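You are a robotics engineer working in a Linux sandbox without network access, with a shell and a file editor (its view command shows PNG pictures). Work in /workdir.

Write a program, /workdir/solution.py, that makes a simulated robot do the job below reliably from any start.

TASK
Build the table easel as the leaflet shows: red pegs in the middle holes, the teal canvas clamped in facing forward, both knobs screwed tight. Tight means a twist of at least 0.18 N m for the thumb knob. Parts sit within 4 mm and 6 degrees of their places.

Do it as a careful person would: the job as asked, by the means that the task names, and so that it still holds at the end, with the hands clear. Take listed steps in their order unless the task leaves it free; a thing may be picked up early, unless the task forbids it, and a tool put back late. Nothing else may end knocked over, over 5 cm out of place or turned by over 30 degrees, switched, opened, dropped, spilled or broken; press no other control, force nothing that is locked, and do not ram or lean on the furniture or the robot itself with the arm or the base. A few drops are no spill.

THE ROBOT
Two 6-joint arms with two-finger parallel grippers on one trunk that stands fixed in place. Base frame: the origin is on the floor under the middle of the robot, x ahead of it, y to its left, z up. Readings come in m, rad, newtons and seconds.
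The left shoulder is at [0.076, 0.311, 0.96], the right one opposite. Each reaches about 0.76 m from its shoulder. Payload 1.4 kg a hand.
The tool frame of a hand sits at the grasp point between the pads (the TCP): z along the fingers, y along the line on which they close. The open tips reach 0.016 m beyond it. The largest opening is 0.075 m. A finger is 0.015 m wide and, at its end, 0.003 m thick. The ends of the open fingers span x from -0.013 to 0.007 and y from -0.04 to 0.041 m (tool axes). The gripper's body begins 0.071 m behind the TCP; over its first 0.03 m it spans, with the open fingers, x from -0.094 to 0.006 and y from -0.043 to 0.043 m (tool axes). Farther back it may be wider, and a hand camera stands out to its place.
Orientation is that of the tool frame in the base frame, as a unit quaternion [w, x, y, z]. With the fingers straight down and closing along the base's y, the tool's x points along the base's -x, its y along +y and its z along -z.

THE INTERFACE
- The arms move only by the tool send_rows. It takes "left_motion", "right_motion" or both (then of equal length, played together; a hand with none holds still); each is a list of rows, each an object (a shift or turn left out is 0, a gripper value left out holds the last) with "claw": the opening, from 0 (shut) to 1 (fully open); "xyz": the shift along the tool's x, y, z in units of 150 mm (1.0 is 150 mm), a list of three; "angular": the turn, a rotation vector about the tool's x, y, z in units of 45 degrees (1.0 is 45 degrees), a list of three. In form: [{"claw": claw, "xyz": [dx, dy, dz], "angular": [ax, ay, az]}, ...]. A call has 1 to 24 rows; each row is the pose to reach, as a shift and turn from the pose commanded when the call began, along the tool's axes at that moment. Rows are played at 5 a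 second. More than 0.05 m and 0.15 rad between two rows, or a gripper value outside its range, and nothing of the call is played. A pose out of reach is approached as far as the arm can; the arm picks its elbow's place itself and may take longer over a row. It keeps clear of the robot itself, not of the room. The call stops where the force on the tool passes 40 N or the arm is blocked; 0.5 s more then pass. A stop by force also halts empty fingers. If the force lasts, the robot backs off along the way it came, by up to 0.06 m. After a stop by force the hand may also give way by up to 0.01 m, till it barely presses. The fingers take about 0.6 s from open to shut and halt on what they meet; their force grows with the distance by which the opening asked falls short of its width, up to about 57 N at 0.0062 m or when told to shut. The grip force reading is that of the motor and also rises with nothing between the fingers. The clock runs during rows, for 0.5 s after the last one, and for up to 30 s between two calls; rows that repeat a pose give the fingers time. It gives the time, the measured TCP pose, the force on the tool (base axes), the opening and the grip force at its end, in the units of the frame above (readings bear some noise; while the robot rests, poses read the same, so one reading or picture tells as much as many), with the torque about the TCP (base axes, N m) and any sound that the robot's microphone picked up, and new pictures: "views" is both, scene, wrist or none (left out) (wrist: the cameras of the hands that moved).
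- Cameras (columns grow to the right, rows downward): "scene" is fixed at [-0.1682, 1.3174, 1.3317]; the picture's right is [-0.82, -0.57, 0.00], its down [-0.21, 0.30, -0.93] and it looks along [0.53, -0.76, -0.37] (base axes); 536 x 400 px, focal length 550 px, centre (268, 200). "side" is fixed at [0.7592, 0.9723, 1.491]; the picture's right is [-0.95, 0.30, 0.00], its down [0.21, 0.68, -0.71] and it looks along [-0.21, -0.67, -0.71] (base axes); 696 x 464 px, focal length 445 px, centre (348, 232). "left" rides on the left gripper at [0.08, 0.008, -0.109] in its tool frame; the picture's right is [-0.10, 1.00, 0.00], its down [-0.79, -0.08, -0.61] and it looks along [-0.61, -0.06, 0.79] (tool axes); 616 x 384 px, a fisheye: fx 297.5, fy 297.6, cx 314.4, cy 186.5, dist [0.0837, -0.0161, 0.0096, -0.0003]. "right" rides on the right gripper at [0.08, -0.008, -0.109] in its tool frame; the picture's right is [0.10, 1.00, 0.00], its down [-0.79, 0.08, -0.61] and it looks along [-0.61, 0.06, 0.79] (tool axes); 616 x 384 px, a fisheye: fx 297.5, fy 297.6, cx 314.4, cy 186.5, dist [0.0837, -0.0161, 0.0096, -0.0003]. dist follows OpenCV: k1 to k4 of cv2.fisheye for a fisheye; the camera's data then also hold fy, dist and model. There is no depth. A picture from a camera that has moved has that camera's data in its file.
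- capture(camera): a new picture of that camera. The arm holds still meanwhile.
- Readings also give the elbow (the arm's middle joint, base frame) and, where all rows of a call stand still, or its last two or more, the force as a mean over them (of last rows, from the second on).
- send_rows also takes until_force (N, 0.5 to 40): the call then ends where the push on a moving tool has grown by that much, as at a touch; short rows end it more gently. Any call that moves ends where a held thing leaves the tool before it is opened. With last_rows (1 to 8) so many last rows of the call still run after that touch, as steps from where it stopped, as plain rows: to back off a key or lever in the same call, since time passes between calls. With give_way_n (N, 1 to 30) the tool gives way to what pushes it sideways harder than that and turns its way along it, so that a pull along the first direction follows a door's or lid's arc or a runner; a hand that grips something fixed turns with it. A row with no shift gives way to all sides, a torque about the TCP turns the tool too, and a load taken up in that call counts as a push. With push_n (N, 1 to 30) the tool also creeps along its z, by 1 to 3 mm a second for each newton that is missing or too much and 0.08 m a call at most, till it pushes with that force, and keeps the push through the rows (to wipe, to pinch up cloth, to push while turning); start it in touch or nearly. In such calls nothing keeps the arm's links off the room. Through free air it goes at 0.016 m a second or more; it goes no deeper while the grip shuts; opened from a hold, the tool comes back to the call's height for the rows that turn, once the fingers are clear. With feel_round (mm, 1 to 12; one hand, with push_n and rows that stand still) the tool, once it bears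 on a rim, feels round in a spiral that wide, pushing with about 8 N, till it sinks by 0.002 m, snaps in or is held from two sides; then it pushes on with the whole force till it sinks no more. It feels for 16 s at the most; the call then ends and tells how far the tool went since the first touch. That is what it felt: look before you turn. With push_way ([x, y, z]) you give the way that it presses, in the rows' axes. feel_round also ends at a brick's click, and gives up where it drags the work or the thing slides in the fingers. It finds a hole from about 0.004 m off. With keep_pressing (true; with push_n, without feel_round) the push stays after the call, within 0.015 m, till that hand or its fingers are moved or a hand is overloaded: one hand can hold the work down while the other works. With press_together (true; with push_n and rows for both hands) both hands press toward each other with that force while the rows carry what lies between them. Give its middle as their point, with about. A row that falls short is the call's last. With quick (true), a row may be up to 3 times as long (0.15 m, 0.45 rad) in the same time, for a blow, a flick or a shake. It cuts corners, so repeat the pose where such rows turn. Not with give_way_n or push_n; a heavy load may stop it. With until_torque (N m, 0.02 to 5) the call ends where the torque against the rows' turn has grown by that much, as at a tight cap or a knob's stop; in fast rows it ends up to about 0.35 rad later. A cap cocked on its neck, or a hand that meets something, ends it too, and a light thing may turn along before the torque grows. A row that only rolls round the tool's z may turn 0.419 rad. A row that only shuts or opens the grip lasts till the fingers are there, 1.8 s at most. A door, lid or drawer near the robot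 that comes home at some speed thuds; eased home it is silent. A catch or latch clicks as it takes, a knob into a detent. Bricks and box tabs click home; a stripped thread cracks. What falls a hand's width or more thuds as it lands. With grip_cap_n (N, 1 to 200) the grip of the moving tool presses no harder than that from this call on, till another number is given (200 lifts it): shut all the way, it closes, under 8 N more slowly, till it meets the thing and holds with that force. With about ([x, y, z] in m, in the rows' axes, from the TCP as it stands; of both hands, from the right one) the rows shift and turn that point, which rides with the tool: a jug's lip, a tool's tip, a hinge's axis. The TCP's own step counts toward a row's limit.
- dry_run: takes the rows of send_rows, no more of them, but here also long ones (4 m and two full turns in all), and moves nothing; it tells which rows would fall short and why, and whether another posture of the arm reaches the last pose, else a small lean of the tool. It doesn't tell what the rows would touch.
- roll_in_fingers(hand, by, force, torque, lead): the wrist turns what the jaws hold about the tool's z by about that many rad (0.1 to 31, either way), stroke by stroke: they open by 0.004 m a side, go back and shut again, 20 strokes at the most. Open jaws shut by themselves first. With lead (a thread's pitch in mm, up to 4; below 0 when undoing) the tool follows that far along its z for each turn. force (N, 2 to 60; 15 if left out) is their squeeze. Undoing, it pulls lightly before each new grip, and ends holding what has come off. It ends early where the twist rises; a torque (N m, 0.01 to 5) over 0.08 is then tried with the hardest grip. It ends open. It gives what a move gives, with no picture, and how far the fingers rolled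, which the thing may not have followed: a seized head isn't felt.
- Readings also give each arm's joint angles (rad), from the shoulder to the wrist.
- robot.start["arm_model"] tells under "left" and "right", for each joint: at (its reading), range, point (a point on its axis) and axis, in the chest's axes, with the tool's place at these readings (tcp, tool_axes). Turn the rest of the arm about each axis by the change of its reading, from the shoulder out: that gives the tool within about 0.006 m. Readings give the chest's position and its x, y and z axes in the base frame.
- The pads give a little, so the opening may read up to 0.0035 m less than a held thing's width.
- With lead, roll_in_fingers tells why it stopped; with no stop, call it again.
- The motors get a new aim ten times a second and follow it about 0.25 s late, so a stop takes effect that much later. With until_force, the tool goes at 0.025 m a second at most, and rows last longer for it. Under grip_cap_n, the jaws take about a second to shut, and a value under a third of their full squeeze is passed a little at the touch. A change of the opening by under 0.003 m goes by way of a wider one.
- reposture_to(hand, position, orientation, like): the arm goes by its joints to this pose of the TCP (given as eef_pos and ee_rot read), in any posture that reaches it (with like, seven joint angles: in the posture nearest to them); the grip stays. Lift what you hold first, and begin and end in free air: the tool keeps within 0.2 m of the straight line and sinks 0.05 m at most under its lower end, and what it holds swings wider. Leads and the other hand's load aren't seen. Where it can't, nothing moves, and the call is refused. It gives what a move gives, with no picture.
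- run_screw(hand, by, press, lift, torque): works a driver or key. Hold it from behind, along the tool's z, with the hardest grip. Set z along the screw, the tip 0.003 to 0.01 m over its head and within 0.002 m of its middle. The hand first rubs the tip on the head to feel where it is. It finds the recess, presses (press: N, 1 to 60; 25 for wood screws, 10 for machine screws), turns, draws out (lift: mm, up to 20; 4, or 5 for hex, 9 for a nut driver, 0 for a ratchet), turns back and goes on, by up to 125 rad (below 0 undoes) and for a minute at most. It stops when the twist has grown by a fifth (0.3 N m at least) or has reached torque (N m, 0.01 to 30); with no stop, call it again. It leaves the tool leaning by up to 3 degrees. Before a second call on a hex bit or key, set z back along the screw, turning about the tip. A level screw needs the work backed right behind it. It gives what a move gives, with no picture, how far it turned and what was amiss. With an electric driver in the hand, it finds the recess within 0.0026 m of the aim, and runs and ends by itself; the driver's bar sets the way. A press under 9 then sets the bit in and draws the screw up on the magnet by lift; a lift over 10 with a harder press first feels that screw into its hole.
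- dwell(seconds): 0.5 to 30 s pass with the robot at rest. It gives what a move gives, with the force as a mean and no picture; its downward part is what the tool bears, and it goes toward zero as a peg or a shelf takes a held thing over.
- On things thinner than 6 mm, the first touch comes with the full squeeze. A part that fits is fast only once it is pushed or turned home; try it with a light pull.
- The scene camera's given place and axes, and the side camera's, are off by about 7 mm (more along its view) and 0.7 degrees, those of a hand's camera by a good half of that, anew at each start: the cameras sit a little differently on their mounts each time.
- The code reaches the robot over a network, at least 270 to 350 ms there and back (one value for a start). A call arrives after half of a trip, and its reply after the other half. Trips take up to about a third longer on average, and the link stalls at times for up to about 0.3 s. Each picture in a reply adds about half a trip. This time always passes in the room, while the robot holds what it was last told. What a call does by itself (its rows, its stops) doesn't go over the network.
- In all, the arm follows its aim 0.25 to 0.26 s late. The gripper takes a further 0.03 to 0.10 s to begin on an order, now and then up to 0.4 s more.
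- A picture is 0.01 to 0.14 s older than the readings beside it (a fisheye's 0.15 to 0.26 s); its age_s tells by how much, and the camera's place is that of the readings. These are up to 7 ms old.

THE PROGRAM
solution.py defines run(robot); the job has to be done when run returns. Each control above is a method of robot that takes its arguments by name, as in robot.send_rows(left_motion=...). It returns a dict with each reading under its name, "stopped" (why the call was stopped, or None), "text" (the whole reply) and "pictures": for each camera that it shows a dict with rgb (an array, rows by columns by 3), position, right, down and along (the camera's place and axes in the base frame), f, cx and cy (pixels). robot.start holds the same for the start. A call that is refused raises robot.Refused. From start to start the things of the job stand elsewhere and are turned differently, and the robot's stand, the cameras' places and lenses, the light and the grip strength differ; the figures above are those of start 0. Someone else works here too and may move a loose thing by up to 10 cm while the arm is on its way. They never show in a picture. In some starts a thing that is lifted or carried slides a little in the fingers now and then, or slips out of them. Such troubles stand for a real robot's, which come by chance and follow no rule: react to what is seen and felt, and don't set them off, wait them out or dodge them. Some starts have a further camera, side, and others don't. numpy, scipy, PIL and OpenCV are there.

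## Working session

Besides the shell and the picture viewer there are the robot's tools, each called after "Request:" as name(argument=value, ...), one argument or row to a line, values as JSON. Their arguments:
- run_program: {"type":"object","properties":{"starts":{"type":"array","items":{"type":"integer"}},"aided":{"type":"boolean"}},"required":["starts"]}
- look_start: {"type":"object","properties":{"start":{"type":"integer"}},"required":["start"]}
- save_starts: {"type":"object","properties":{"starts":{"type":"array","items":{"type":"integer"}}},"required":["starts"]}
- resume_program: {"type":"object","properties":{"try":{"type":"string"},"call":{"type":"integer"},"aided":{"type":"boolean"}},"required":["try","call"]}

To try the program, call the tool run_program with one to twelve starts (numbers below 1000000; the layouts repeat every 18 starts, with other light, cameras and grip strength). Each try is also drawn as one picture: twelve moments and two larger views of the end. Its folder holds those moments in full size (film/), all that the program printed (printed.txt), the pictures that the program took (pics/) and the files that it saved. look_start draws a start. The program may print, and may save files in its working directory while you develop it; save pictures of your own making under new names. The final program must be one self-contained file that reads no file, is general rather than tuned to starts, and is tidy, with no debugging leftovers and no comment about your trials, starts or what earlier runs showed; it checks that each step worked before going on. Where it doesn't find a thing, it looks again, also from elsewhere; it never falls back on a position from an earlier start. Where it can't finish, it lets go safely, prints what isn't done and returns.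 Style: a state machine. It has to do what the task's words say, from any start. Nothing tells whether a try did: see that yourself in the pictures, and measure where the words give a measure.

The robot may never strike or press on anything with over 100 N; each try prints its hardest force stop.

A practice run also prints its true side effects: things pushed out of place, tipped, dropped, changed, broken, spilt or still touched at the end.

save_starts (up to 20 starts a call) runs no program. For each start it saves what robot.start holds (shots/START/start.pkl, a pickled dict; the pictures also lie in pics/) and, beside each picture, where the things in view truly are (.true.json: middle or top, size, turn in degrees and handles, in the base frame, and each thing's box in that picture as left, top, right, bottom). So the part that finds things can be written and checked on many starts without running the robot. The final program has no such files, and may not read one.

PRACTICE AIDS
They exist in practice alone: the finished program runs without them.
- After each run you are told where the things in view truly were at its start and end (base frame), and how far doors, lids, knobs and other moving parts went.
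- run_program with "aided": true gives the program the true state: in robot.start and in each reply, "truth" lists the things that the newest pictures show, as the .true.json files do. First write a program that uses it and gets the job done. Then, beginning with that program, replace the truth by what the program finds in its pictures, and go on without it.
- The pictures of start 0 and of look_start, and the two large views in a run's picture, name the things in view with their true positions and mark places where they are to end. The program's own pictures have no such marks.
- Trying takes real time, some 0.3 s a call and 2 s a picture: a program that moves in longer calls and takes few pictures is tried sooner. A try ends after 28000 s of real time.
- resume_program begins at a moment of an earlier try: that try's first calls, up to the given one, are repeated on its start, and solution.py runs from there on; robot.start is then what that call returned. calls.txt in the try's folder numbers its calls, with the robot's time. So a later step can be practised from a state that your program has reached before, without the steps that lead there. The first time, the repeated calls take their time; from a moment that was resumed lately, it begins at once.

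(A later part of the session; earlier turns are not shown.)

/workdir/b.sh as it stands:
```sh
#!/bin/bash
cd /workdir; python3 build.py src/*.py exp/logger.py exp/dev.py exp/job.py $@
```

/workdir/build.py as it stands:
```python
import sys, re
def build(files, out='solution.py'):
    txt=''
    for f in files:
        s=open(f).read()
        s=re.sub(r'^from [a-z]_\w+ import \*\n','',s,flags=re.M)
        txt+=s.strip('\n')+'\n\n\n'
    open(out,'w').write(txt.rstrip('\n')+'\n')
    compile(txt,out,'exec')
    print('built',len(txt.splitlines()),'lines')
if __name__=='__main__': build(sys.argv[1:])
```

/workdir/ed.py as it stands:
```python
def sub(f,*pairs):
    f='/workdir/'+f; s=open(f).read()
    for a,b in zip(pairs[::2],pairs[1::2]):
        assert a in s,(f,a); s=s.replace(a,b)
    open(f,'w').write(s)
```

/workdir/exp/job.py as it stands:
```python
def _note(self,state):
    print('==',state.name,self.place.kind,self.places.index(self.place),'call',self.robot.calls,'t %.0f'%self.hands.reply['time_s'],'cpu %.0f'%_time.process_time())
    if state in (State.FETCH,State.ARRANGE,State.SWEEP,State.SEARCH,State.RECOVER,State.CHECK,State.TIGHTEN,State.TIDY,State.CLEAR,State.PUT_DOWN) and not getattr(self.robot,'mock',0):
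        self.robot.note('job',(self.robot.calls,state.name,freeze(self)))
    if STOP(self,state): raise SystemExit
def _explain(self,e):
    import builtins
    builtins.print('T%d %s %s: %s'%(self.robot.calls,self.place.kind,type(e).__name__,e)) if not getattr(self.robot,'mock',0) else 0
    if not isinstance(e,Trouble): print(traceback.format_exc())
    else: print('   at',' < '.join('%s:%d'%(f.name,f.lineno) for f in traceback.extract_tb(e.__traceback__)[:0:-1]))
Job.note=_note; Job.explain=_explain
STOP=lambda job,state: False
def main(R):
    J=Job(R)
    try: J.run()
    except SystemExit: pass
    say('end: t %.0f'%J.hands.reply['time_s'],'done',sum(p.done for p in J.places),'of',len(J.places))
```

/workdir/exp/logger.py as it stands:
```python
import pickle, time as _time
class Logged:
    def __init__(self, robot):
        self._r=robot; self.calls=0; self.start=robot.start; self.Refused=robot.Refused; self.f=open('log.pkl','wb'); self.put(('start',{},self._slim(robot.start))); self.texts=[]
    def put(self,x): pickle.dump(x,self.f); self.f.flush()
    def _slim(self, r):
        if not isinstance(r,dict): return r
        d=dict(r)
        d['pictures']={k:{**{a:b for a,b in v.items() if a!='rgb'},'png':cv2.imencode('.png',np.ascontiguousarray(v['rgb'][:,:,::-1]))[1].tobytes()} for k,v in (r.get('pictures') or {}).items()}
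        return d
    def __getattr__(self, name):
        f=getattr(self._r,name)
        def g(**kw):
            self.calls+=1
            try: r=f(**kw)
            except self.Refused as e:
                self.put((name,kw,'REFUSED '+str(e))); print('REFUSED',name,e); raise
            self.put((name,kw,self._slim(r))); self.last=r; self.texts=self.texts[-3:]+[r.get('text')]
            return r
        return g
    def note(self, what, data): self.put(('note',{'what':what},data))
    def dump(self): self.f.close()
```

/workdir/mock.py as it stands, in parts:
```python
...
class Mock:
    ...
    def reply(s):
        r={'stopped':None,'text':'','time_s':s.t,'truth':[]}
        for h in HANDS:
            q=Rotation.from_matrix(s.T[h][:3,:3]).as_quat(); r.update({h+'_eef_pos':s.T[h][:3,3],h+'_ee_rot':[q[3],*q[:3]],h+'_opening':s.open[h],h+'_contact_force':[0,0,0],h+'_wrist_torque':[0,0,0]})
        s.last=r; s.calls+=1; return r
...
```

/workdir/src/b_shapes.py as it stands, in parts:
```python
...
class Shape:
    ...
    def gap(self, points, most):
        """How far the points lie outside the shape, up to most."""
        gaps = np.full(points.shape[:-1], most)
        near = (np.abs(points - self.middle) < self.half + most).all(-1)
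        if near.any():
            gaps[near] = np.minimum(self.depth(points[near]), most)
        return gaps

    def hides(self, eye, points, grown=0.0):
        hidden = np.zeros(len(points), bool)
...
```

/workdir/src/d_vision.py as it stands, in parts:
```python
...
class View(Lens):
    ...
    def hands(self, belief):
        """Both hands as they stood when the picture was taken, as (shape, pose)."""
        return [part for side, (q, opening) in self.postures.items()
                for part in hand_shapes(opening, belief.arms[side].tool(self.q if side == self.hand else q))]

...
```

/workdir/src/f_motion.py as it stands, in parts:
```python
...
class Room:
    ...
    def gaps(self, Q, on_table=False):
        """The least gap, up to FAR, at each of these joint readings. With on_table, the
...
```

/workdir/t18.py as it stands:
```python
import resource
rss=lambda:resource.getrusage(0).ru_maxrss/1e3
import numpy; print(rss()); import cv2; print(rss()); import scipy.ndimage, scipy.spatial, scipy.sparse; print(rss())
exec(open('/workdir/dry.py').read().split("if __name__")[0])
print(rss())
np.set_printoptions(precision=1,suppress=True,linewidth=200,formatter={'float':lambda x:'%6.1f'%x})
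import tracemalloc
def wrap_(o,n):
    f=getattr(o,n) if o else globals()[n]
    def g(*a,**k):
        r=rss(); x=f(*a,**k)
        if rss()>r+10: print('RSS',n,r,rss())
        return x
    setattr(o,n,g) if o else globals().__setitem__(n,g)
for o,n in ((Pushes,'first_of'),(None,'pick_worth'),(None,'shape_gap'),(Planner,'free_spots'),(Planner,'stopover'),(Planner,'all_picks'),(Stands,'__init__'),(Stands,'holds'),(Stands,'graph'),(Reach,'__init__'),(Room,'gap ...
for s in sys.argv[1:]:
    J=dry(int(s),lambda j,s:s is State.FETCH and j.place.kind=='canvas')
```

```bash
cd /workdir; export OMP_NUM_THREADS=1 OPENBLAS_NUM_THREADS=1; PYTHONPATH=. python3 - <<'E'
from ed import sub
sub('src/b_shapes.py','''    if near.any():
        R, p = R[near], p[near, None]
        gaps[near] = np.minimum(still.gap(moving.probes @ R.transpose(0, 2, 1) + p, most).min(1),
                                moving.gap((still.probes - p) @ R, most).min(1))
''','''    near = np.flatnonzero(near)
    for first in range(0, len(near), 32):
        k = near[first:first + 32]
        gaps[k] = np.minimum(still.gap(moving.probes @ R[k].transpose(0, 2, 1) + p[k, None], most).min(1),
                             moving.gap((still.probes - p[k, None]) @ R[k], most).min(1))
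''')
E
sed -i "s/j.place.kind=='canvas'/j.place.kind=='ledge'/" t18.py; python3 t18.py 14 | grep  "^RSS\|FETCH"| cut -c1-150; sed -n 1,40p src/a_geom.py; cat src/d_vision.py
```

```text
== FETCH upright 0 call 33 t 102 cpu 18
== FETCH upright 0 call 49 t 147 cpu 21
RSS holds 163.488 182.7
RSS __init__ 119.544 182.7
RSS __init__ 188.408 223.48
== FETCH upright 0 call 61 t 181 cpu 47
== FETCH peg 2 call 77 t 228 cpu 50
== FETCH peg 3 call 96 t 288 cpu 57
== FETCH peg 3 call 108 t 322 cpu 60
== FETCH ledge 4 call 125 t 374 cpu 64
import collections
import contextlib
import enum
import functools
import itertools

import cv2
import numpy as np
from scipy import ndimage, sparse
from scipy.sparse.csgraph import dijkstra
from scipy.spatial import ConvexHull
from scipy.spatial.transform import Rotation

# ---------------------------------------------------------------- rigid motions

EX, EY, EZ = np.eye(3)
rad = np.radians


def vec(*values):
    return np.array(values, float)


def unit(v):
    return np.asarray(v, float) / (np.linalg.norm(v) + 1e-12)


def norm(v):
    return float(np.linalg.norm(v))


def wrap(angle):
    return (angle + np.pi) % (2 * np.pi) - np.pi


def rotation(vector):
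    return cv2.Rodrigues(np.array(vector, float))[0]


def rotvec(R):
from c_parts import *

# ---------------------------------------------------------------- pictures

# Colours as log(red / green), log(blue / green) and log(brightness), all against the table's:
# the middle and the spread of each.
COLOURS = {
    "table": ((0.0, 0.0, 0.0), (0.045, 0.05, 0.7)),
    "wood": ((0.42, -0.17, 0.4), (0.09, 0.09, 0.7)),
    "brown": ((0.43, -0.07, -0.35), (0.07, 0.08, 0.45)),
    "maroon": ((0.51, -0.01, -0.2), (0.09, 0.09, 0.6)),
    "red": ((1.1, 0.05, -0.2), (0.25, 0.15, 0.7)),
    "black": ((0.19, 0.18, -0.75), (0.08, 0.09, 0.5)),
    "steel": ((0.17, 0.15, -0.1), (0.08, 0.09, 1.0)),
    "teal": ((-0.55, 0.12, -0.1), (0.25, 0.12, 0.6)),
    "white": ((0.24, 0.15, 0.7), (0.08, 0.09, 0.35)),
}
USUAL_TABLE_COLOUR = vec(-0.2, -0.2, 5.5)


class Lens:
    """How a hand's fisheye camera maps the room onto its pixels."""

    def __init__(self, picture):
        self.focal = vec(picture["f"], picture.get("fy", picture["f"]))
        self.centre, self.bend = vec(picture["cx"], picture["cy"]), np.array(picture["dist"], float)
        self.size = vec(*np.shape(picture["rgb"])[1::-1])

    def project(self, points):
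        """Pixels of points that are given in the camera's frame."""
        off_axis = np.hypot(points[..., 0], points[..., 1]) + 1e-12
        t = np.minimum(np.arctan2(off_axis, points[..., 2]), 1.6)
        k, t2 = self.bend, t * t
        scale = t * (1 + t2 * (k[0] + t2 * (k[1] + t2 * (k[2] + t2 * k[3])))) / off_axis
        return self.centre + self.focal * points[..., :2] * scale[..., None]

    def inside(self, pixels, border=3):
        return ((pixels > border) & (pixels < self.size - 1 - border)).all(-1)


class View(Lens):
    """A picture of a hand's camera, with what the robot read when it was taken."""

    def __init__(self, arms, hand, picture):
        super().__init__(picture)
        self.hand, table_colour = hand, arms[hand].table_colour
        self.postures = {side: (arm.q, arm.opening) for side, arm in arms.items()}
        self.q = inverse(hand, camera_pose(picture) @ inv(arms[hand].mount))[0]
        self.image = cv2.GaussianBlur(np.array(picture["rgb"], np.float32), (0, 0), 0.6)
        red, green, blue = np.moveaxis(cv2.GaussianBlur(self.image, (0, 0), 0.5) + 4, 2, 0)
        tints = np.log(np.dstack([red / green, blue / green, red + green + blue]))
        table = (np.abs(tints[..., :2] - table_colour[:2]).max(2) < 0.13) & (tints[..., 0] < -0.05)
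        self.table_colour = np.median(tints[table], 0) if table.mean() > 0.03 else table_colour
        self.tints = tints - np.float32(self.table_colour)
        self.likenesses = {}

    def hands(self, belief):
        """Both hands as they stood when the picture was taken, as (shape, pose)."""
        return [part for side, (q, opening) in self.postures.items()
                for part in hand_shapes(opening, belief.arms[side].tool(self.q if side == self.hand else q))]

    def likeness(self, colours):
        """For each pixel, from 0 to 1, how well it fits one of these colours."""
        if colours not in self.likenesses:
            away = np.min([(((self.tints - np.float32(COLOURS[c][0])) / np.float32(COLOURS[c][1]))
                            ** 2).sum(2) for c in colours], axis=0)
            self.likenesses[colours] = np.minimum(2 * np.exp(-0.5 * away), 1)
        return self.likenesses[colours]

    def edge_peaks(self, pixels, normals, reach, colours, inner, outer):
        """Along each normal, the likeliest edges within reach: their offsets and their scores.
        inner and outer tell whether the side before it has these colours and the side beyond
        it others."""
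        steps = np.arange(-reach - 3, reach + 3.01, 0.5)
        line = pixels[:, None] + steps[:, None] * normals[:, None]
        across = normals[:, None, ::-1] * vec(-1, 1)
        before, middle, after = (sample(self.image, line + k * across, cv2.INTER_CUBIC)
                                 for k in (-1.2, 0, 1.2))
        profile = (before + middle + after) / 3
        slope = np.linalg.norm(profile[:, 6:-4] - profile[:, 4:-6], axis=2)
        askew = np.linalg.norm(after - before, axis=2)[:, 5:-5] / 2.4
        strength = (slope - askew) / (profile[:, 5:-5].mean(2) + 30)
        like = sample(self.likeness(colours), line)
        score = np.clip((strength - 0.02) / 0.09, 0, 1)
        score *= 1 - inner[:, None] * 0.85 * (1 - np.maximum(like[:, :-10], like[:, 2:-8]))
        score *= 1 - outer[:, None] * 0.7 * np.minimum(like[:, 10:], like[:, 8:-2])
        a, b, c = slope[:, :-2], slope[:, 1:-1], slope[:, 2:]
        score = np.where((b >= a) & (b > c) & self.inside(line[:, 6:-6], 1), score[:, 1:-1], 0)
        offset = steps[6:-6] + np.clip(0.25 * (a - c) / np.minimum(a - 2 * b + c, -1e-9), -0.5, 0.5)
        best = np.argsort(-score, axis=1)[:, :2 + int(reach / 6)]
        return np.take_along_axis(offset, best, 1), np.take_along_axis(score, best, 1)


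def sample(image, pixels, how=cv2.INTER_LINEAR):
    return cv2.remap(image, pixels.astype(np.float32), None, how, borderMode=cv2.BORDER_REPLICATE)


def camera_pose(picture):
    u, _, vt = np.linalg.svd(np.column_stack([picture[k] for k in ("right", "down", "along")]))
    return pose(u @ vt, picture["position"])


def hidden(eye, points, placed, grown):
    """Which points lie behind one of the placed shapes, given as (shape, pose)."""
    result = np.zeros(len(points), bool)
    rays = points - eye
    lengths = (rays ** 2).sum(1)
    for shape, T in placed:
        toward = apply(T, shape.middle) - eye
        nearest = np.clip(rays @ toward / lengths, 0, 1)[:, None] * rays - toward
        near = np.flatnonzero(((nearest ** 2).sum(1) < (shape.radius + grown) ** 2) & ~result)
        if len(near):
            back = inv(T)
            result[near] = shape.hides(apply(back, eye), apply(back, points[near]), grown)
    return result


# ---------------------------------------------------------------- fitting a shape to a picture's edges

class Outline:
    """The edges of a placed shape that a camera should see, as short search lines."""

    def __init__(self, view, camera, shape, T, pivot, others, alike):
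        to_camera, eye = inv(camera) @ T, camera[:3, 3]
        k, points, outward, contour = shape.edges_seen_from(apply(inv(T), eye))
        seen = apply(to_camera, points)
        pixels = view.project(seen)
        run = (view.project(seen + 1e-5 * shape.tangents[k] @ to_camera[:3, :3].T) - pixels) / 1e-5
        length = np.linalg.norm(run, axis=1) * shape.spacing[k]
        spacing = np.clip(length.sum() / 260, 2.0, 7.0)
        use = np.flatnonzero(shape.lots[k] < length / spacing)
        use = use[~shape.hides(apply(inv(T), eye), shape.points[k[use]], -0.0003)]
        self.whole = len(use)
        use = use[view.inside(pixels[use]) & (seen[use, 2] > 0.015)]
        use = use[~hidden(eye, apply(T, points[use]), others, 0.0015)]
        k, seen, self.pixels, run = k[use], seen[use], pixels[use], run[use]
        points, outward = apply(T, points[use]), outward[use] @ T[:3, :3].T
        normals = run[:, ::-1] * vec(-1, 1) / (np.linalg.norm(run, axis=1, keepdims=True) + 1e-9)
        slope = np.stack([((view.project(seen + 1e-5 * e) - self.pixels) * normals).sum(1)
                          for e in camera[:3, :3]], 1) / 1e-5
        sign = np.where((slope * outward).sum(1) < 0, -1.0, 1.0)[:, None]
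        self.normals, slope = normals * sign, slope * sign
        self.jacobian = np.hstack([slope, np.cross(points - pivot, slope)])
        beyond = eye + 6 * (points + 0.002 * outward - eye)
        self.contour, self.rim = contour[use], shape.rim[k]
        self.free = self.contour & ~hidden(eye, beyond, alike + [(shape, T)], 0.0)
        self.weight = np.where(self.free | self.rim, 1.0, 0.4) * np.minimum(spacing / 4, 1)
        self.scale = np.median(np.linalg.norm(slope, axis=1)) if len(use) else 1.0

    def search(self, view, reach, colours):
        inner = np.where(self.contour | self.rim, 1.0, 0.6)
        self.offsets, self.scores = view.edge_peaks(self.pixels, self.normals, reach, colours,
                                                    inner, self.free * 1.0)

    def agreement(self, motions, blur):
        """For each motion, line and edge found there, how well the moved line meets that edge."""
        misses = (motions @ self.jacobian.T)[..., None] - self.offsets
        return self.scores * np.exp(-0.5 * np.minimum((misses / blur) ** 2, 30))

    def best_motion(self, start, spread, blurs, random):
        """The likeliest small motion of the shape and its precision; the shape is expected at
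        the motion start, with this covariance."""
        prior = np.linalg.inv(spread)

        def worth(motions, blur):
            fit = np.log(0.1 + self.agreement(motions, blur).sum(2)) @ self.weight
            return 0.5 * fit - 0.5 * (((motions - start) @ prior) * (motions - start)).sum(1)

        motions = np.zeros((1, 6))
        if blurs[0] > 1.5:
            draws = random.standard_normal((500, 6)) * random.uniform(0.3, 1.5, (500, 1))
            motions = np.vstack([motions, start + draws @ np.linalg.cholesky(spread).T])
            motions = motions[np.argsort(-worth(motions, blurs[0]))[:10]]
        J = self.jacobian
        for blur in blurs:
            share = self.agreement(motions, blur)
            share *= self.weight[:, None] / (0.1 + share.sum(2, keepdims=True)) / blur ** 2
            precision = (J.T * share.sum(2)[:, None]) @ J
            pull = (share * self.offsets).sum(2) @ J + prior @ start
            motions = np.linalg.solve(precision + prior, pull[..., None])[..., 0]
        best = np.argmax(worth(motions, blurs[-1]))
        return motions[best], precision[best]


GOOD_FIT, FAIR_FIT, NO_FIT = 0.62, 0.47, 0.27


class Fit:
    """A shape's pose fitted to one picture. motion is how far it went from the expected pose
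    (a shift of the pivot and a turn); quality is the share of its outline that was found."""

    def __init__(self, view, camera, shape, T, colours, spread, others, alike, random):
        self.pivot = pivot = apply(T, shape.middle)
        self.motion, self.precision = np.zeros(6), np.zeros((6, 6))
        self.quality = self.evidence = self.lines = self.share = 0.0
        doubt = None
        for _ in range(4):
            step = shift(*(pivot + self.motion[:3])) @ pose(rotation(self.motion[3:])) @ shift(*-pivot)
            outline = Outline(view, camera, shape, step @ T, pivot + self.motion[:3], others, alike)
            if len(outline.pixels) < 8:
                self.quality = self.evidence = self.lines = self.share = 0.0
                return
            J = outline.jacobian
            if doubt is None:
                doubt = np.percentile(np.sqrt(((J @ spread) * J).sum(1)), 80)
            finest = max(0.7, 0.0002 * outline.scale)
            outline.search(view, int(np.clip(2.5 * doubt + 2.5, 3, 45)), colours)
            blurs = np.geomspace(np.clip(doubt / 2.5, 1.5 * finest, 7), finest, 6)
            motion, self.precision = outline.best_motion(-self.motion, spread, blurs, random)
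            self.motion = self.motion + motion
            found = np.minimum(2 * outline.agreement(motion[None], 1.3 * finest)[0].max(1), 1)
            firm = outline.weight * np.where(outline.free | outline.rim, 1.0, 0.4)
            self.quality, self.evidence = found @ firm / firm.sum(), found @ firm
            self.lines, self.share = firm.sum(), len(found) / outline.whole
            doubt = np.percentile(np.abs(J @ motion), 90) / 6
            if doubt < 0.25:
                return

    @property
    def good(self):
        return self.quality > GOOD_FIT and self.evidence > 6
```

```bash
cd /workdir; cat > exp/stop1.py <<'E'
STOP=lambda job,state: any(p.done for p in job.places) or job.hands.reply['time_s']>900
E
./b.sh exp/stop1.py
```

```text
built 3502 lines
```

Request:
run_program(
  starts=[90,92,96,97,99,100,101,103,104,106,107,91],
  aided=true,
)

```text
start 90: the program ran to its end; ended at 365 s after 143 calls; force stops 0; side effects: none; picture: runs/020_start90/film.png
truly, at the start (base frame, m): easel foot middle [0.528, 0.221, 0.769], turned -94.0 degrees; easel upright middle [0.54, 0.376, 0.747], turned -94.0 degrees; stop peg middle [0.74, 0.046, 0.747], turned 112.0 degrees; palette cup middle [0.427, -0.079, 0.754], turned -113.0 degrees; easel upright middle [0.528, 0.442, 0.747], turned -86.0 degrees; stop peg middle [0.578, -0.293, 0.747], turned -1.0 degrees; palette cup middle [0.568, 0.0, 0.754], turned 176.0 degrees; easel ledge middle [0.55, 0.585, 0.75], turned 143.0 degrees; teal canvas middle [0.665, -0.018, 0.797], turned -90.0 degrees; canvas clamp middle [0.452, 0.021, 0.748], turned 167.0 degrees; head rail middle [0.47, -0.166, 0.746], turned 153.0 degrees; thumb knob middle [0.742, -0.078, 0.75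], turned 180.0 degrees; thumb knob middle [0.509, -0.267, 0.75], turned -110.0 degrees
truly, at the end (base frame, m): easel foot middle [0.528, 0.221, 0.769], turned -94.0 degrees; easel upright middle [0.538, 0.27, 0.888], turned -94.0 degrees; stop peg middle [0.693, 0.17, 0.747], turned 111.0 degrees; palette cup middle [0.427, -0.079, 0.754], turned -113.0 degrees; easel upright middle [0.528, 0.442, 0.747], turned -86.0 degrees; stop peg middle [0.578, -0.293, 0.747], turned -1.0 degrees; palette cup middle [0.568, 0.0, 0.754], turned 176.0 degrees; easel ledge middle [0.55, 0.585, 0.75], turned 143.0 degrees; teal canvas middle [0.665, -0.018, 0.797], turned -90.0 degrees; canvas clamp middle [0.452, 0.021, 0.748], turned 167.0 degrees; head rail middle [0.47, -0.166, 0.746], turned 153.0 degrees; thumb knob middle [0.721, -0.155, 0.75], turned 175.0 degrees; thumb knob middle [0.509, -0.267, 0.75], turned -110.0 degrees; canvas block middle [0.665, -0.018, 0.753], turned -90.0 degrees; peg block middle [0.612, -0.175, 0.753], turned -90.0 degrees; easel leaflet middle [0.8, 0.492, 0.873], turned -88.0 degrees
end: t 364 done 1 of 12

start 92: the program ran to its end; ended at 538 s after 199 calls; force stops 0; side effects: none; picture: runs/020_start92/film.png
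truly, at the start (base frame, m): easel foot middle [0.575, 0.154, 0.769], turned -88.0 degrees; easel upright middle [0.515, 0.347, 0.747], turned -82.0 degrees; stop peg middle [0.58, -0.092, 0.747], turned 128.0 degrees; palette cup middle [0.418, 0.068, 0.754], turned -4.0 degrees; easel upright middle [0.531, 0.407, 0.747], turned -91.0 degrees; stop peg middle [0.695, -0.219, 0.747], turned -95.0 degrees; palette cup middle [0.544, -0.299, 0.754], turned 88.0 degrees; easel ledge middle [0.51, 0.466, 0.75], turned -1.0 degrees; teal canvas middle [0.664, -0.068, 0.797], turned -89.0 degrees; canvas clamp middle [0.404, 0.191, 0.748], turned -110.0 degrees; head rail middle [0.467, -0.076, 0.746], turned -41.0 degrees; thumb knob middle [0.488, -0.248, 0.75], turned 5.0 degrees; thumb knob middle [0.73, -0.102, 0.75], turned 158.0 degrees; peg block middle [0.612, -0.225, 0.753], turned -90.0 degrees; canvas block middle [0.664, -0.068, 0.753], turned -89.0 degrees
truly, at the end (base frame, m): easel foot middle [0.572, 0.155, 0.769], turned -87.0 degrees; easel upright middle [0.577, 0.205, 0.888], turned -87.0 degrees; stop peg middle [0.58, -0.092, 0.747], turned 128.0 degrees; palette cup middle [0.418, 0.068, 0.754], turned -4.0 degrees; easel upright middle [0.473, -0.152, 0.747], turned -132.0 degrees; stop peg middle [0.695, -0.219, 0.747], turned -95.0 degrees; palette cup middle [0.544, -0.299, 0.754], turned 88.0 degrees; easel ledge middle [0.51, 0.466, 0.75], turned -1.0 degrees; teal canvas middle [0.664, -0.068, 0.797], turned -89.0 degrees; canvas clamp middle [0.404, 0.191, 0.748], turned -110.0 degrees; head rail middle [0.467, -0.076, 0.746], turned -41.0 degrees; thumb knob middle [0.488, -0.248, 0.75], turned 5.0 degrees; thumb knob middle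 [0.725, -0.317, 0.75], turned 157.0 degrees; canvas block middle [0.664, -0.068, 0.753], turned -89.0 degrees; peg block middle [0.612, -0.225, 0.753], turned -90.0 degrees
end: t 537 done 1 of 12

start 96: the program ran to its end; ended at 140 s after 56 calls; force stops 0; side effects: none; picture: runs/020_start96/film.png
truly, at the start (base frame, m): easel foot middle [0.475, 0.273, 0.769], turned -80.0 degrees; easel upright middle [0.434, 0.465, 0.747], turned -90.0 degrees; stop peg middle [0.449, -0.073, 0.747], turned 104.0 degrees; palette cup middle [0.324, 0.083, 0.754], turned 100.0 degrees; easel upright middle [0.423, 0.523, 0.747], turned -88.0 degrees; stop peg middle [0.533, -0.186, 0.764], turned -121.0 degrees; palette cup middle [0.322, -0.014, 0.754], turned 160.0 degrees; easel ledge middle [0.447, 0.616, 0.75], turned -15.0 degrees; teal canvas middle [0.565, 0.032, 0.797], turned -90.0 degrees; canvas clamp middle [0.463, 0.028, 0.748], turned 82.0 degrees; head rail middle [0.307, 0.268, 0.746], turned -99.0 degrees; thumb knob middle [0.39, 0.023, 0.75], turned -82.0 degrees; thumb knob middle [0.696, 0.12, 0.75], turned -61.0 degrees; peg block middle [0.545, -0.166, 0.753], turned -121.0 degrees; canvas block middle [0.565, 0.032, 0.753], turned -90.0 degrees; easel leaflet middle [0.709, 0.549, 0.873], turned -90.0 degrees
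truly, at the end (base frame, m): easel foot middle [0.473, 0.273, 0.769], turned -80.0 degrees; easel upright middle [0.472, 0.324, 0.888], turned -80.0 degrees; stop peg middle [0.449, -0.073, 0.747], turned 104.0 degrees; palette cup middle [0.324, 0.083, 0.754], turned 100.0 degrees; easel upright middle [0.423, 0.523, 0.747], turned -88.0 degrees; palette cup middle [0.322, -0.014, 0.754], turned 160.0 degrees; easel ledge middle [0.447, 0.616, 0.75], turned -15.0 degrees; teal canvas middle [0.565, 0.032, 0.797], turned -90.0 degrees; canvas clamp middle [0.463, 0.028, 0.748], turned 82.0 degrees; head rail middle [0.307, 0.268, 0.746], turned -99.0 degrees; thumb knob middle [0.39, 0.023, 0.75], turned -82.0 degrees; thumb knob middle [0.696, 0.12, 0.75], turned -61.0 degrees; canvas block middle [0.565, 0.032, 0.753], turned -90.0 degrees; easel leaflet middle [0.709, 0.549, 0.873], turned -90.0 degrees; peg block middle [0.545, -0.166, 0.753], turned -121.0 degrees
end: t 140 done 1 of 12

start 97: the program ran to its end; ended at 336 s after 122 calls; force stops 0; side effects: none; picture: runs/020_start97/film.png
truly, at the start (base frame, m): easel foot middle [0.551, 0.231, 0.769], turned -88.0 degrees; easel upright middle [0.518, 0.41, 0.747], turned -93.0 degrees; stop peg middle [0.49, -0.225, 0.747], turned 61.0 degrees; palette cup middle [0.632, 0.017, 0.754], turned 143.0 degrees; easel upright middle [0.541, 0.466, 0.747], turned -91.0 degrees; stop peg middle [0.717, -0.195, 0.747], turned 2.0 degrees; palette cup middle [0.584, -0.274, 0.754], turned 101.0 degrees; easel ledge middle [0.521, 0.542, 0.75], turned -5.0 degrees; teal canvas middle [0.767, 0.116, 0.797], turned -102.0 degrees; canvas clamp middle [0.457, 0.032, 0.748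], turned 2.0 degrees; head rail middle [0.506, -0.066, 0.746], turned -172.0 degrees; thumb knob middle [0.396, 0.117, 0.75], turned -61.0 degrees; thumb knob middle [0.462, -0.133, 0.75], turned 55.0 degrees; peg block middle [0.612, -0.175, 0.753], turned -90.0 degrees
truly, at the end (base frame, m): easel foot middle [0.55, 0.231, 0.769], turned -88.0 degrees; easel upright middle [0.556, 0.281, 0.888], turned -88.0 degrees; stop peg middle [0.49, -0.225, 0.747], turned 61.0 degrees; palette cup middle [0.632, 0.017, 0.754], turned 143.0 degrees; easel upright middle [0.541, 0.466, 0.747], turned -91.0 degrees; stop peg middle [0.717, -0.195, 0.747], turned 2.0 degrees; palette cup middle [0.584, -0.274, 0.754], turned 101.0 degrees; easel ledge middle [0.521, 0.542, 0.75], turned -5.0 degrees; teal canvas middle [0.734, 0.126, 0.797], turned -121.0 degrees; canvas clamp middle [0.457, 0.032, 0.748], turned 2.0 degrees; head rail middle [0.506, -0.066, 0.746], turned -172.0 degrees; thumb knob middle [0.396, 0.117, 0.75], turned -61.0 degrees; thumb knob middle [0.462, -0.133, 0.75], turned 55.0 degrees; canvas block middle [0.734, 0.127, 0.753], turned -121.0 degrees; easel leaflet middle [0.804, 0.48, 0.873], turned -90.0 degrees; peg block middle [0.612, -0.175, 0.753], turned -90.0 degrees
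end: t 336 done 1 of 12

start 99: the program ran to its end; ended at 505 s after 193 calls; force stops 0; side effects: none; picture: runs/020_start99/film.png
truly, at the start (base frame, m): easel foot middle [0.531, 0.166, 0.769], turned -81.0 degrees; easel upright middle [0.543, 0.355, 0.747], turned -88.0 degrees; stop peg middle [0.507, -0.145, 0.747], turned 89.0 degrees; palette cup middle [0.424, -0.167, 0.754], turned -118.0 degrees; easel upright middle [0.554, 0.438, 0.747], turned -91.0 degrees; stop peg middle [0.501, -0.277, 0.747], turned -90.0 degrees; palette cup middle [0.725, -0.262, 0.754], turned 57.0 degrees; easel ledge middle [0.541, 0.555, 0.75], turned 15.0 degrees; teal canvas middle [0.636, -0.075, 0.797], turned -96.0 degrees; canvas clamp middle [0.474, -0.047, 0.749], turned -5.0 degrees; head rail middle [0.461, -0.106, 0.746], turned 0.0 degrees; thumb knob middle [0.563, -0.288, 0.75], turned -9.0 degrees; thumb knob middle [0.725, 0.026, 0.75], turned -164.0 degrees; canvas block middle [0.636, -0.075, 0.753], turned -96.0 degrees
truly, at the end (base frame, m): easel foot middle [0.53, 0.166, 0.769], turned -80.0 degrees; easel upright middle [0.529, 0.217, 0.888], turned -80.0 degrees; stop peg middle [0.507, -0.145, 0.747], turned 89.0 degrees; palette cup middle [0.424, -0.167, 0.754], turned -118.0 degrees; easel upright middle [0.554, 0.438, 0.747], turned -91.0 degrees; stop peg middle [0.501, -0.277, 0.747], turned -90.0 degrees; palette cup middle [0.725, -0.262, 0.754], turned 57.0 degrees; easel ledge middle [0.541, 0.555, 0.75], turned 15.0 degrees; teal canvas middle [0.636, -0.075, 0.797], turned -96.0 degrees; canvas clamp middle [0.474, -0.047, 0.749], turned -5.0 degrees; head rail middle [0.461, -0.106, 0.746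], turned 0.0 degrees; thumb knob middle [0.563, -0.288, 0.75], turned -9.0 degrees; thumb knob middle [0.677, -0.13, 0.75], turned -165.0 degrees; canvas block middle [0.636, -0.075, 0.753], turned -96.0 degrees; peg block middle [0.612, -0.225, 0.753], turned -90.0 degrees; easel leaflet middle [0.824, 0.465, 0.873], turned -90.0 degrees
end: t 504 done 1 of 12

start 100: the program ran to its end; ended at 143 s after 59 calls; force stops 0; side effects: none; picture: runs/020_start100/film.png
truly, at the start (base frame, m): easel foot middle [0.529, 0.32, 0.769], turned -100.0 degrees; easel upright middle [0.477, 0.499, 0.747], turned -87.0 degrees; stop peg middle [0.491, -0.034, 0.747], turned -61.0 degrees; palette cup middle [0.685, 0.135, 0.754], turned 105.0 degrees; easel upright middle [0.468, 0.579, 0.747], turned -86.0 degrees; stop peg middle [0.369, -0.067, 0.747], turned -52.0 degrees; palette cup middle [0.529, 0.096, 0.754], turned -116.0 degrees; easel ledge middle [0.457, 0.699, 0.75], turned -158.0 degrees; teal canvas middle [0.615, 0.082, 0.797], turned -90.0 degrees; canvas clamp middle [0.387, 0.09, 0.748], turned -179.0 degrees; head rail middle [0.759, -0.102, 0.746], turned -154.0 degrees; thumb knob middle [0.694, 0.031, 0.75], turned -59.0 degrees; thumb knob middle [0.438, -0.044, 0.75], turned -27.0 degrees; canvas block middle [0.615, 0.082, 0.753], turned -90.0 degrees; peg block middle [0.562, -0.075, 0.753], turned -90.0 degrees
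truly, at the end (base frame, m): easel foot middle [0.524, 0.32, 0.769], turned -98.0 degrees; easel upright middle [0.539, 0.368, 0.888], turned -98.0 degrees; stop peg middle [0.491, -0.034, 0.747], turned -61.0 degrees; palette cup middle [0.685, 0.135, 0.754], turned 105.0 degrees; easel upright middle [0.468, 0.579, 0.747], turned -86.0 degrees; stop peg middle [0.369, -0.067, 0.747], turned -52.0 degrees; palette cup middle [0.529, 0.096, 0.754], turned -116.0 degrees; easel ledge middle [0.457, 0.699, 0.75], turned -158.0 degrees; teal canvas middle [0.615, 0.082, 0.797], turned -90.0 degrees; canvas clamp middle [0.387, 0.09, 0.748], turned -179.0 degrees; head rail middle [0.759, -0.102, 0.746], turned -154.0 degrees; thumb knob middle [0.694, 0.031, 0.75], turned -59.0 degrees; thumb knob middle [0.438, -0.044, 0.75], turned -27.0 degrees; canvas block middle [0.615, 0.082, 0.753], turned -90.0 degrees; easel leaflet middle [0.765, 0.612, 0.873], turned -89.0 degrees; peg block middle [0.562, -0.075, 0.753], turned -90.0 degrees
end: t 143 done 1 of 12

start 101: the program ran to its end; ended at 358 s after 139 calls; force stops 0; side effects: none; picture: runs/020_start101/film.png
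truly, at the start (base frame, m): easel foot middle [0.522, 0.256, 0.769], turned -174.0 degrees; easel upright middle [0.479, 0.406, 0.747], turned -91.0 degrees; stop peg middle [0.539, -0.129, 0.764], turned 15.0 degrees; palette cup middle [0.389, -0.198, 0.754], turned -30.0 degrees; easel upright middle [0.477, 0.463, 0.747], turned -93.0 degrees; stop peg middle [0.68, -0.282, 0.747], turned 25.0 degrees; palette cup middle [0.7, -0.174, 0.754], turned 164.0 degrees; easel ledge middle [0.489, 0.573, 0.75], turned 158.0 degrees; teal canvas middle [0.622, 0.014, 0.797], turned -90.0 degrees; canvas clamp middle [0.506, 0.028, 0.748], turned 112.0 degrees; head rail middle [0.718, -0.05, 0.746], turned -80.0 degrees; thumb knob middle [0.387, 0.048, 0.75], turned 88.0 degrees; thumb knob middle [0.393, -0.071, 0.75], turned 109.0 degrees; canvas block middle [0.622, 0.014, 0.753], turned -90.0 degrees; peg block middle [0.561, -0.149, 0.753], turned -85.0 degrees
truly, at the end (base frame, m): easel foot middle [0.522, 0.256, 0.769], turned -174.0 degrees; easel upright middle [0.573, 0.253, 0.888], turned -174.0 degrees; stop peg middle [0.539, -0.129, 0.764], turned 15.0 degrees; palette cup middle [0.389, -0.198, 0.754], turned -30.0 degrees; easel upright middle [0.477, 0.463, 0.747], turned -93.0 degrees; stop peg middle [0.68, -0.282, 0.747], turned 25.0 degrees; palette cup middle [0.7, -0.174, 0.754], turned 164.0 degrees; easel ledge middle [0.489, 0.573, 0.75], turned 158.0 degrees; teal canvas middle [0.622, 0.014, 0.797], turned -90.0 degrees; canvas clamp middle [0.506, 0.028, 0.748], turned 112.0 degrees; head rail middle [0.667, -0.105, 0.746], turned -125.0 degrees; thumb knob middle [0.387, 0.048, 0.75], turned 88.0 degrees; thumb knob middle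 [0.393, -0.071, 0.75], turned 109.0 degrees; canvas block middle [0.622, 0.014, 0.753], turned -90.0 degrees; easel leaflet middle [0.765, 0.487, 0.873], turned -89.0 degrees; peg block middle [0.561, -0.149, 0.753], turned -85.0 degrees
end: t 358 done 1 of 12

start 103: the program ran to its end; ended at 446 s after 164 calls; force stops 0; side effects: none; picture: runs/020_start103/film.png
truly, at the start (base frame, m): easel foot middle [0.505, 0.132, 0.769], turned -75.0 degrees; easel upright middle [0.481, 0.308, 0.747], turned -93.0 degrees; stop peg middle [0.53, -0.17, 0.747], turned 43.0 degrees; palette cup middle [0.487, -0.319, 0.754], turned 166.0 degrees; easel upright middle [0.509, 0.367, 0.747], turned -89.0 degrees; stop peg middle [0.735, -0.366, 0.747], turned 160.0 degrees; palette cup middle [0.418, -0.241, 0.754], turned 67.0 degrees; easel ledge middle [0.501, 0.47, 0.75], turned -161.0 degrees; teal canvas middle [0.615, -0.118, 0.797], turned -90.0 degrees; canvas clamp middle [0.704, -0.035, 0.748], turned 106.0 degrees; head rail middle [0.49, -0.067, 0.746], turned -29.0 degrees; thumb knob middle [0.691, -0.179, 0.75], turned -40.0 degrees; thumb knob middle [0.346, -0.146, 0.75], turned 30.0 degrees; peg block middle [0.562, -0.275, 0.753], turned -90.0 degrees; canvas block middle [0.615, -0.118, 0.753], turned -90.0 degrees
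truly, at the end (base frame, m): easel foot middle [0.504, 0.131, 0.769], turned -75.0 degrees; easel upright middle [0.498, 0.181, 0.888], turned -75.0 degrees; stop peg middle [0.53, -0.17, 0.747], turned 43.0 degrees; palette cup middle [0.487, -0.319, 0.754], turned 166.0 degrees; easel upright middle [0.509, 0.367, 0.747], turned -89.0 degrees; stop peg middle [0.659, -0.331, 0.747], turned 156.0 degrees; palette cup middle [0.418, -0.241, 0.754], turned 67.0 degrees; easel ledge middle [0.501, 0.47, 0.75], turned -161.0 degrees; teal canvas middle [0.615, -0.118, 0.797], turned -90.0 degrees; canvas clamp middle [0.719, 0.013, 0.748], turned 137.0 degrees; head rail middle [0.49, -0.067, 0.746], turned -29.0 degrees; thumb knob middle [0.691, -0.179, 0.75], turned -40.0 degrees; thumb knob middle [0.346, -0.146, 0.75], turned 30.0 degrees; easel leaflet middle [0.763, 0.435, 0.873], turned -90.0 degrees; canvas block middle [0.615, -0.118, 0.753], turned -90.0 degrees
end: t 446 done 1 of 12

start 104: the program ran to its end; ended at 393 s after 144 calls; force stops 0; side effects: none; picture: runs/020_start104/film.png
truly, at the start (base frame, m): easel foot middle [0.538, 0.236, 0.769], turned -178.0 degrees; easel upright middle [0.531, 0.405, 0.747], turned -84.0 degrees; stop peg middle [0.474, -0.128, 0.764], turned -94.0 degrees; palette cup middle [0.396, -0.179, 0.754], turned 16.0 degrees; easel upright middle [0.544, 0.456, 0.747], turned -90.0 degrees; palette cup middle [0.615, -0.077, 0.754], turned -168.0 degrees; easel ledge middle [0.538, 0.558, 0.75], turned 165.0 degrees; teal canvas middle [0.756, 0.113, 0.797], turned -103.0 degrees; canvas clamp middle [0.45, 0.059, 0.749], turned 29.0 degrees; head rail middle [0.492, -0.043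, 0.746], turned 0.0 degrees; thumb knob middle [0.416, -0.12, 0.75], turned -162.0 degrees; thumb knob middle [0.602, -0.011, 0.75], turned -7.0 degrees; peg block middle [0.472, -0.152, 0.753], turned -94.0 degrees
truly, at the end (base frame, m): easel foot middle [0.538, 0.236, 0.769], turned -178.0 degrees; easel upright middle [0.489, 0.227, 0.888], turned -178.0 degrees; palette cup middle [0.396, -0.179, 0.754], turned 16.0 degrees; easel upright middle [0.544, 0.456, 0.747], turned -90.0 degrees; palette cup middle [0.615, -0.077, 0.754], turned -168.0 degrees; easel ledge middle [0.538, 0.558, 0.75], turned 165.0 degrees; teal canvas middle [0.728, 0.124, 0.797], turned -121.0 degrees; canvas clamp middle [0.45, 0.059, 0.749], turned 29.0 degrees; head rail middle [0.492, -0.043, 0.746], turned 0.0 degrees; thumb knob middle [0.416, -0.12, 0.75], turned -162.0 degrees; thumb knob middle [0.602, -0.011, 0.75], turned -7.0 degrees; canvas block middle [0.727, 0.125, 0.753], turned -121.0 degrees; peg block middle [0.472, -0.152, 0.753], turned -94.0 degrees; easel leaflet middle [0.806, 0.467, 0.873], turned -94.0 degrees
end: t 393 done 1 of 12

start 106: the program ran to its end; ended at 264 s after 107 calls; force stops 0; side effects: none; picture: runs/020_start106/film.png
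truly, at the start (base frame, m): easel foot middle [0.499, 0.296, 0.769], turned 94.0 degrees; easel upright middle [0.448, 0.467, 0.747], turned -90.0 degrees; stop peg middle [0.465, -0.037, 0.747], turned -71.0 degrees; palette cup middle [0.385, -0.15, 0.754], turned -1.0 degrees; easel upright middle [0.444, 0.506, 0.747], turned -90.0 degrees; stop peg middle [0.574, -0.079, 0.747], turned 77.0 degrees; palette cup middle [0.62, -0.207, 0.754], turned -109.0 degrees; easel ledge middle [0.41, 0.567, 0.75], turned -2.0 degrees; teal canvas middle [0.571, 0.044, 0.797], turned -89.0 degrees; canvas clamp middle [0.36, 0.089, 0.748], turned -40.0 degrees; head rail middle [0.355, -0.02, 0.746], turned 0.0 degrees; thumb knob middle [0.739, 0.071, 0.75], turned 157.0 degrees; thumb knob middle [0.498, 0.02, 0.75], turned 160.0 degrees; peg block middle [0.512, -0.125, 0.753], turned -90.0 degrees; canvas block middle [0.571, 0.044, 0.753], turned -89.0 degrees
truly, at the end (base frame, m): easel foot middle [0.499, 0.295, 0.769], turned 94.0 degrees; easel upright middle [0.496, 0.245, 0.888], turned -86.0 degrees; stop peg middle [0.465, -0.037, 0.747], turned -71.0 degrees; palette cup middle [0.385, -0.15, 0.754], turned -1.0 degrees; easel upright middle [0.444, 0.506, 0.747], turned -90.0 degrees; stop peg middle [0.574, -0.079, 0.747], turned 77.0 degrees; palette cup middle [0.62, -0.207, 0.754], turned -109.0 degrees; easel ledge middle [0.41, 0.567, 0.75], turned -2.0 degrees; teal canvas middle [0.567, 0.045, 0.798], turned -89.0 degrees; canvas clamp middle [0.36, 0.089, 0.748], turned -40.0 degrees; head rail middle [0.355, -0.02, 0.746], turned 0.0 degrees; thumb knob middle [0.72, 0.164, 0.75], turned 166.0 degrees; thumb knob middle [0.498, 0.02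, 0.75], turned 160.0 degrees; canvas block middle [0.571, 0.044, 0.753], turned -89.0 degrees; peg block middle [0.512, -0.125, 0.753], turned -90.0 degrees; easel leaflet middle [0.724, 0.565, 0.873], turned -90.0 degrees
end: t 263 done 1 of 12

start 107: the program ran to its end; ended at 156 s after 67 calls; force stops 0; side effects: none; picture: runs/020_start107/film.png
truly, at the start (base frame, m): easel foot middle [0.502, 0.199, 0.769], turned -86.0 degrees; easel upright middle [0.44, 0.357, 0.747], turned -94.0 degrees; stop peg middle [0.404, -0.183, 0.747], turned -130.0 degrees; palette cup middle [0.412, -0.255, 0.754], turned -6.0 degrees; easel upright middle [0.446, 0.407, 0.747], turned -91.0 degrees; stop peg middle [0.544, -0.309, 0.747], turned 95.0 degrees; palette cup middle [0.686, 0.005, 0.754], turned 58.0 degrees; easel ledge middle [0.458, 0.483, 0.75], turned -8.0 degrees; teal canvas middle [0.567, -0.032, 0.797], turned -92.0 degrees; canvas clamp middle [0.343, -0.01, 0.748], turned -72.0 degrees; head rail middle [0.429, -0.125, 0.746], turned -171.0 degrees; thumb knob middle [0.322, -0.165, 0.75], turned 15.0 degrees; thumb knob middle [0.667, -0.203, 0.75], turned -163.0 degrees; peg block middle [0.512, -0.225, 0.753], turned -90.0 degrees; canvas block middle [0.567, -0.032, 0.753], turned -92.0 degrees
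truly, at the end (base frame, m): easel foot middle [0.5, 0.199, 0.769], turned -86.0 degrees; easel upright middle [0.504, 0.25, 0.888], turned -86.0 degrees; stop peg middle [0.404, -0.183, 0.747], turned -130.0 degrees; palette cup middle [0.412, -0.255, 0.754], turned -6.0 degrees; easel upright middle [0.446, 0.407, 0.747], turned -91.0 degrees; palette cup middle [0.686, 0.005, 0.754], turned 58.0 degrees; easel ledge middle [0.458, 0.483, 0.75], turned -8.0 degrees; teal canvas middle [0.567, -0.032, 0.797], turned -92.0 degrees; canvas clamp middle [0.343, -0.01, 0.748], turned -72.0 degrees; head rail middle [0.429, -0.125, 0.746], turned -171.0 degrees; thumb knob middle [0.322, -0.165, 0.75], turned 15.0 degrees; thumb knob middle [0.667, -0.203, 0.75], turned -163.0 degrees; canvas block middle [0.567, -0.032, 0.753], turned -92.0 degrees; easel leaflet middle [0.724, 0.465, 0.873], turned -90.0 degrees; peg block middle [0.512, -0.225, 0.753], turned -90.0 degrees
end: t 156 done 1 of 12

start 91: the program ran to its end; ended at 158 s after 62 calls; force stops 0; side effects: none; picture: runs/020_start91/film.png
truly, at the start (base frame, m): easel foot middle [0.544, 0.16, 0.769], turned 94.0 degrees; easel upright middle [0.497, 0.352, 0.747], turned -88.0 degrees; stop peg middle [0.57, -0.119, 0.747], turned 8.0 degrees; palette cup middle [0.539, -0.05, 0.754], turned -16.0 degrees; easel upright middle [0.464, 0.412, 0.747], turned -82.0 degrees; stop peg middle [0.466, -0.279, 0.747], turned -116.0 degrees; palette cup middle [0.751, -0.244, 0.754], turned 152.0 degrees; easel ledge middle [0.497, 0.498, 0.75], turned 4.0 degrees; teal canvas middle [0.653, -0.084, 0.797], turned -85.0 degrees; canvas clamp middle [0.434, -0.092, 0.748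], turned 49.0 degrees; head rail middle [0.329, -0.069, 0.746], turned -78.0 degrees; thumb knob middle [0.371, 0.091, 0.75], turned 146.0 degrees; thumb knob middle [0.5, -0.229, 0.75], turned 122.0 degrees
truly, at the end (base frame, m): easel foot middle [0.541, 0.16, 0.769], turned 93.0 degrees; easel upright middle [0.497, 0.352, 0.747], turned -88.0 degrees; stop peg middle [0.57, -0.119, 0.747], turned 8.0 degrees; palette cup middle [0.539, -0.05, 0.754], turned -16.0 degrees; easel upright middle [0.536, 0.109, 0.888], turned -87.0 degrees; stop peg middle [0.466, -0.279, 0.747], turned -116.0 degrees; palette cup middle [0.751, -0.244, 0.754], turned 152.0 degrees; easel ledge middle [0.497, 0.498, 0.75], turned 4.0 degrees; teal canvas middle [0.653, -0.084, 0.797], turned -85.0 degrees; canvas clamp middle [0.434, -0.092, 0.748], turned 49.0 degrees; head rail middle [0.329, -0.069, 0.746], turned -78.0 degrees; thumb knob middle [0.371, 0.091, 0.75], turned 146.0 degrees; thumb knob middle [0.5, -0.229, 0.75], turned 122.0 degrees; canvas block middle [0.653, -0.084, 0.753], turned -85.0 degrees; peg block middle [0.562, -0.225, 0.753], turned -90.0 degrees; easel leaflet middle [0.774, 0.465, 0.873], turned -90.0 degrees
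end: t 158 done 1 of 12
```

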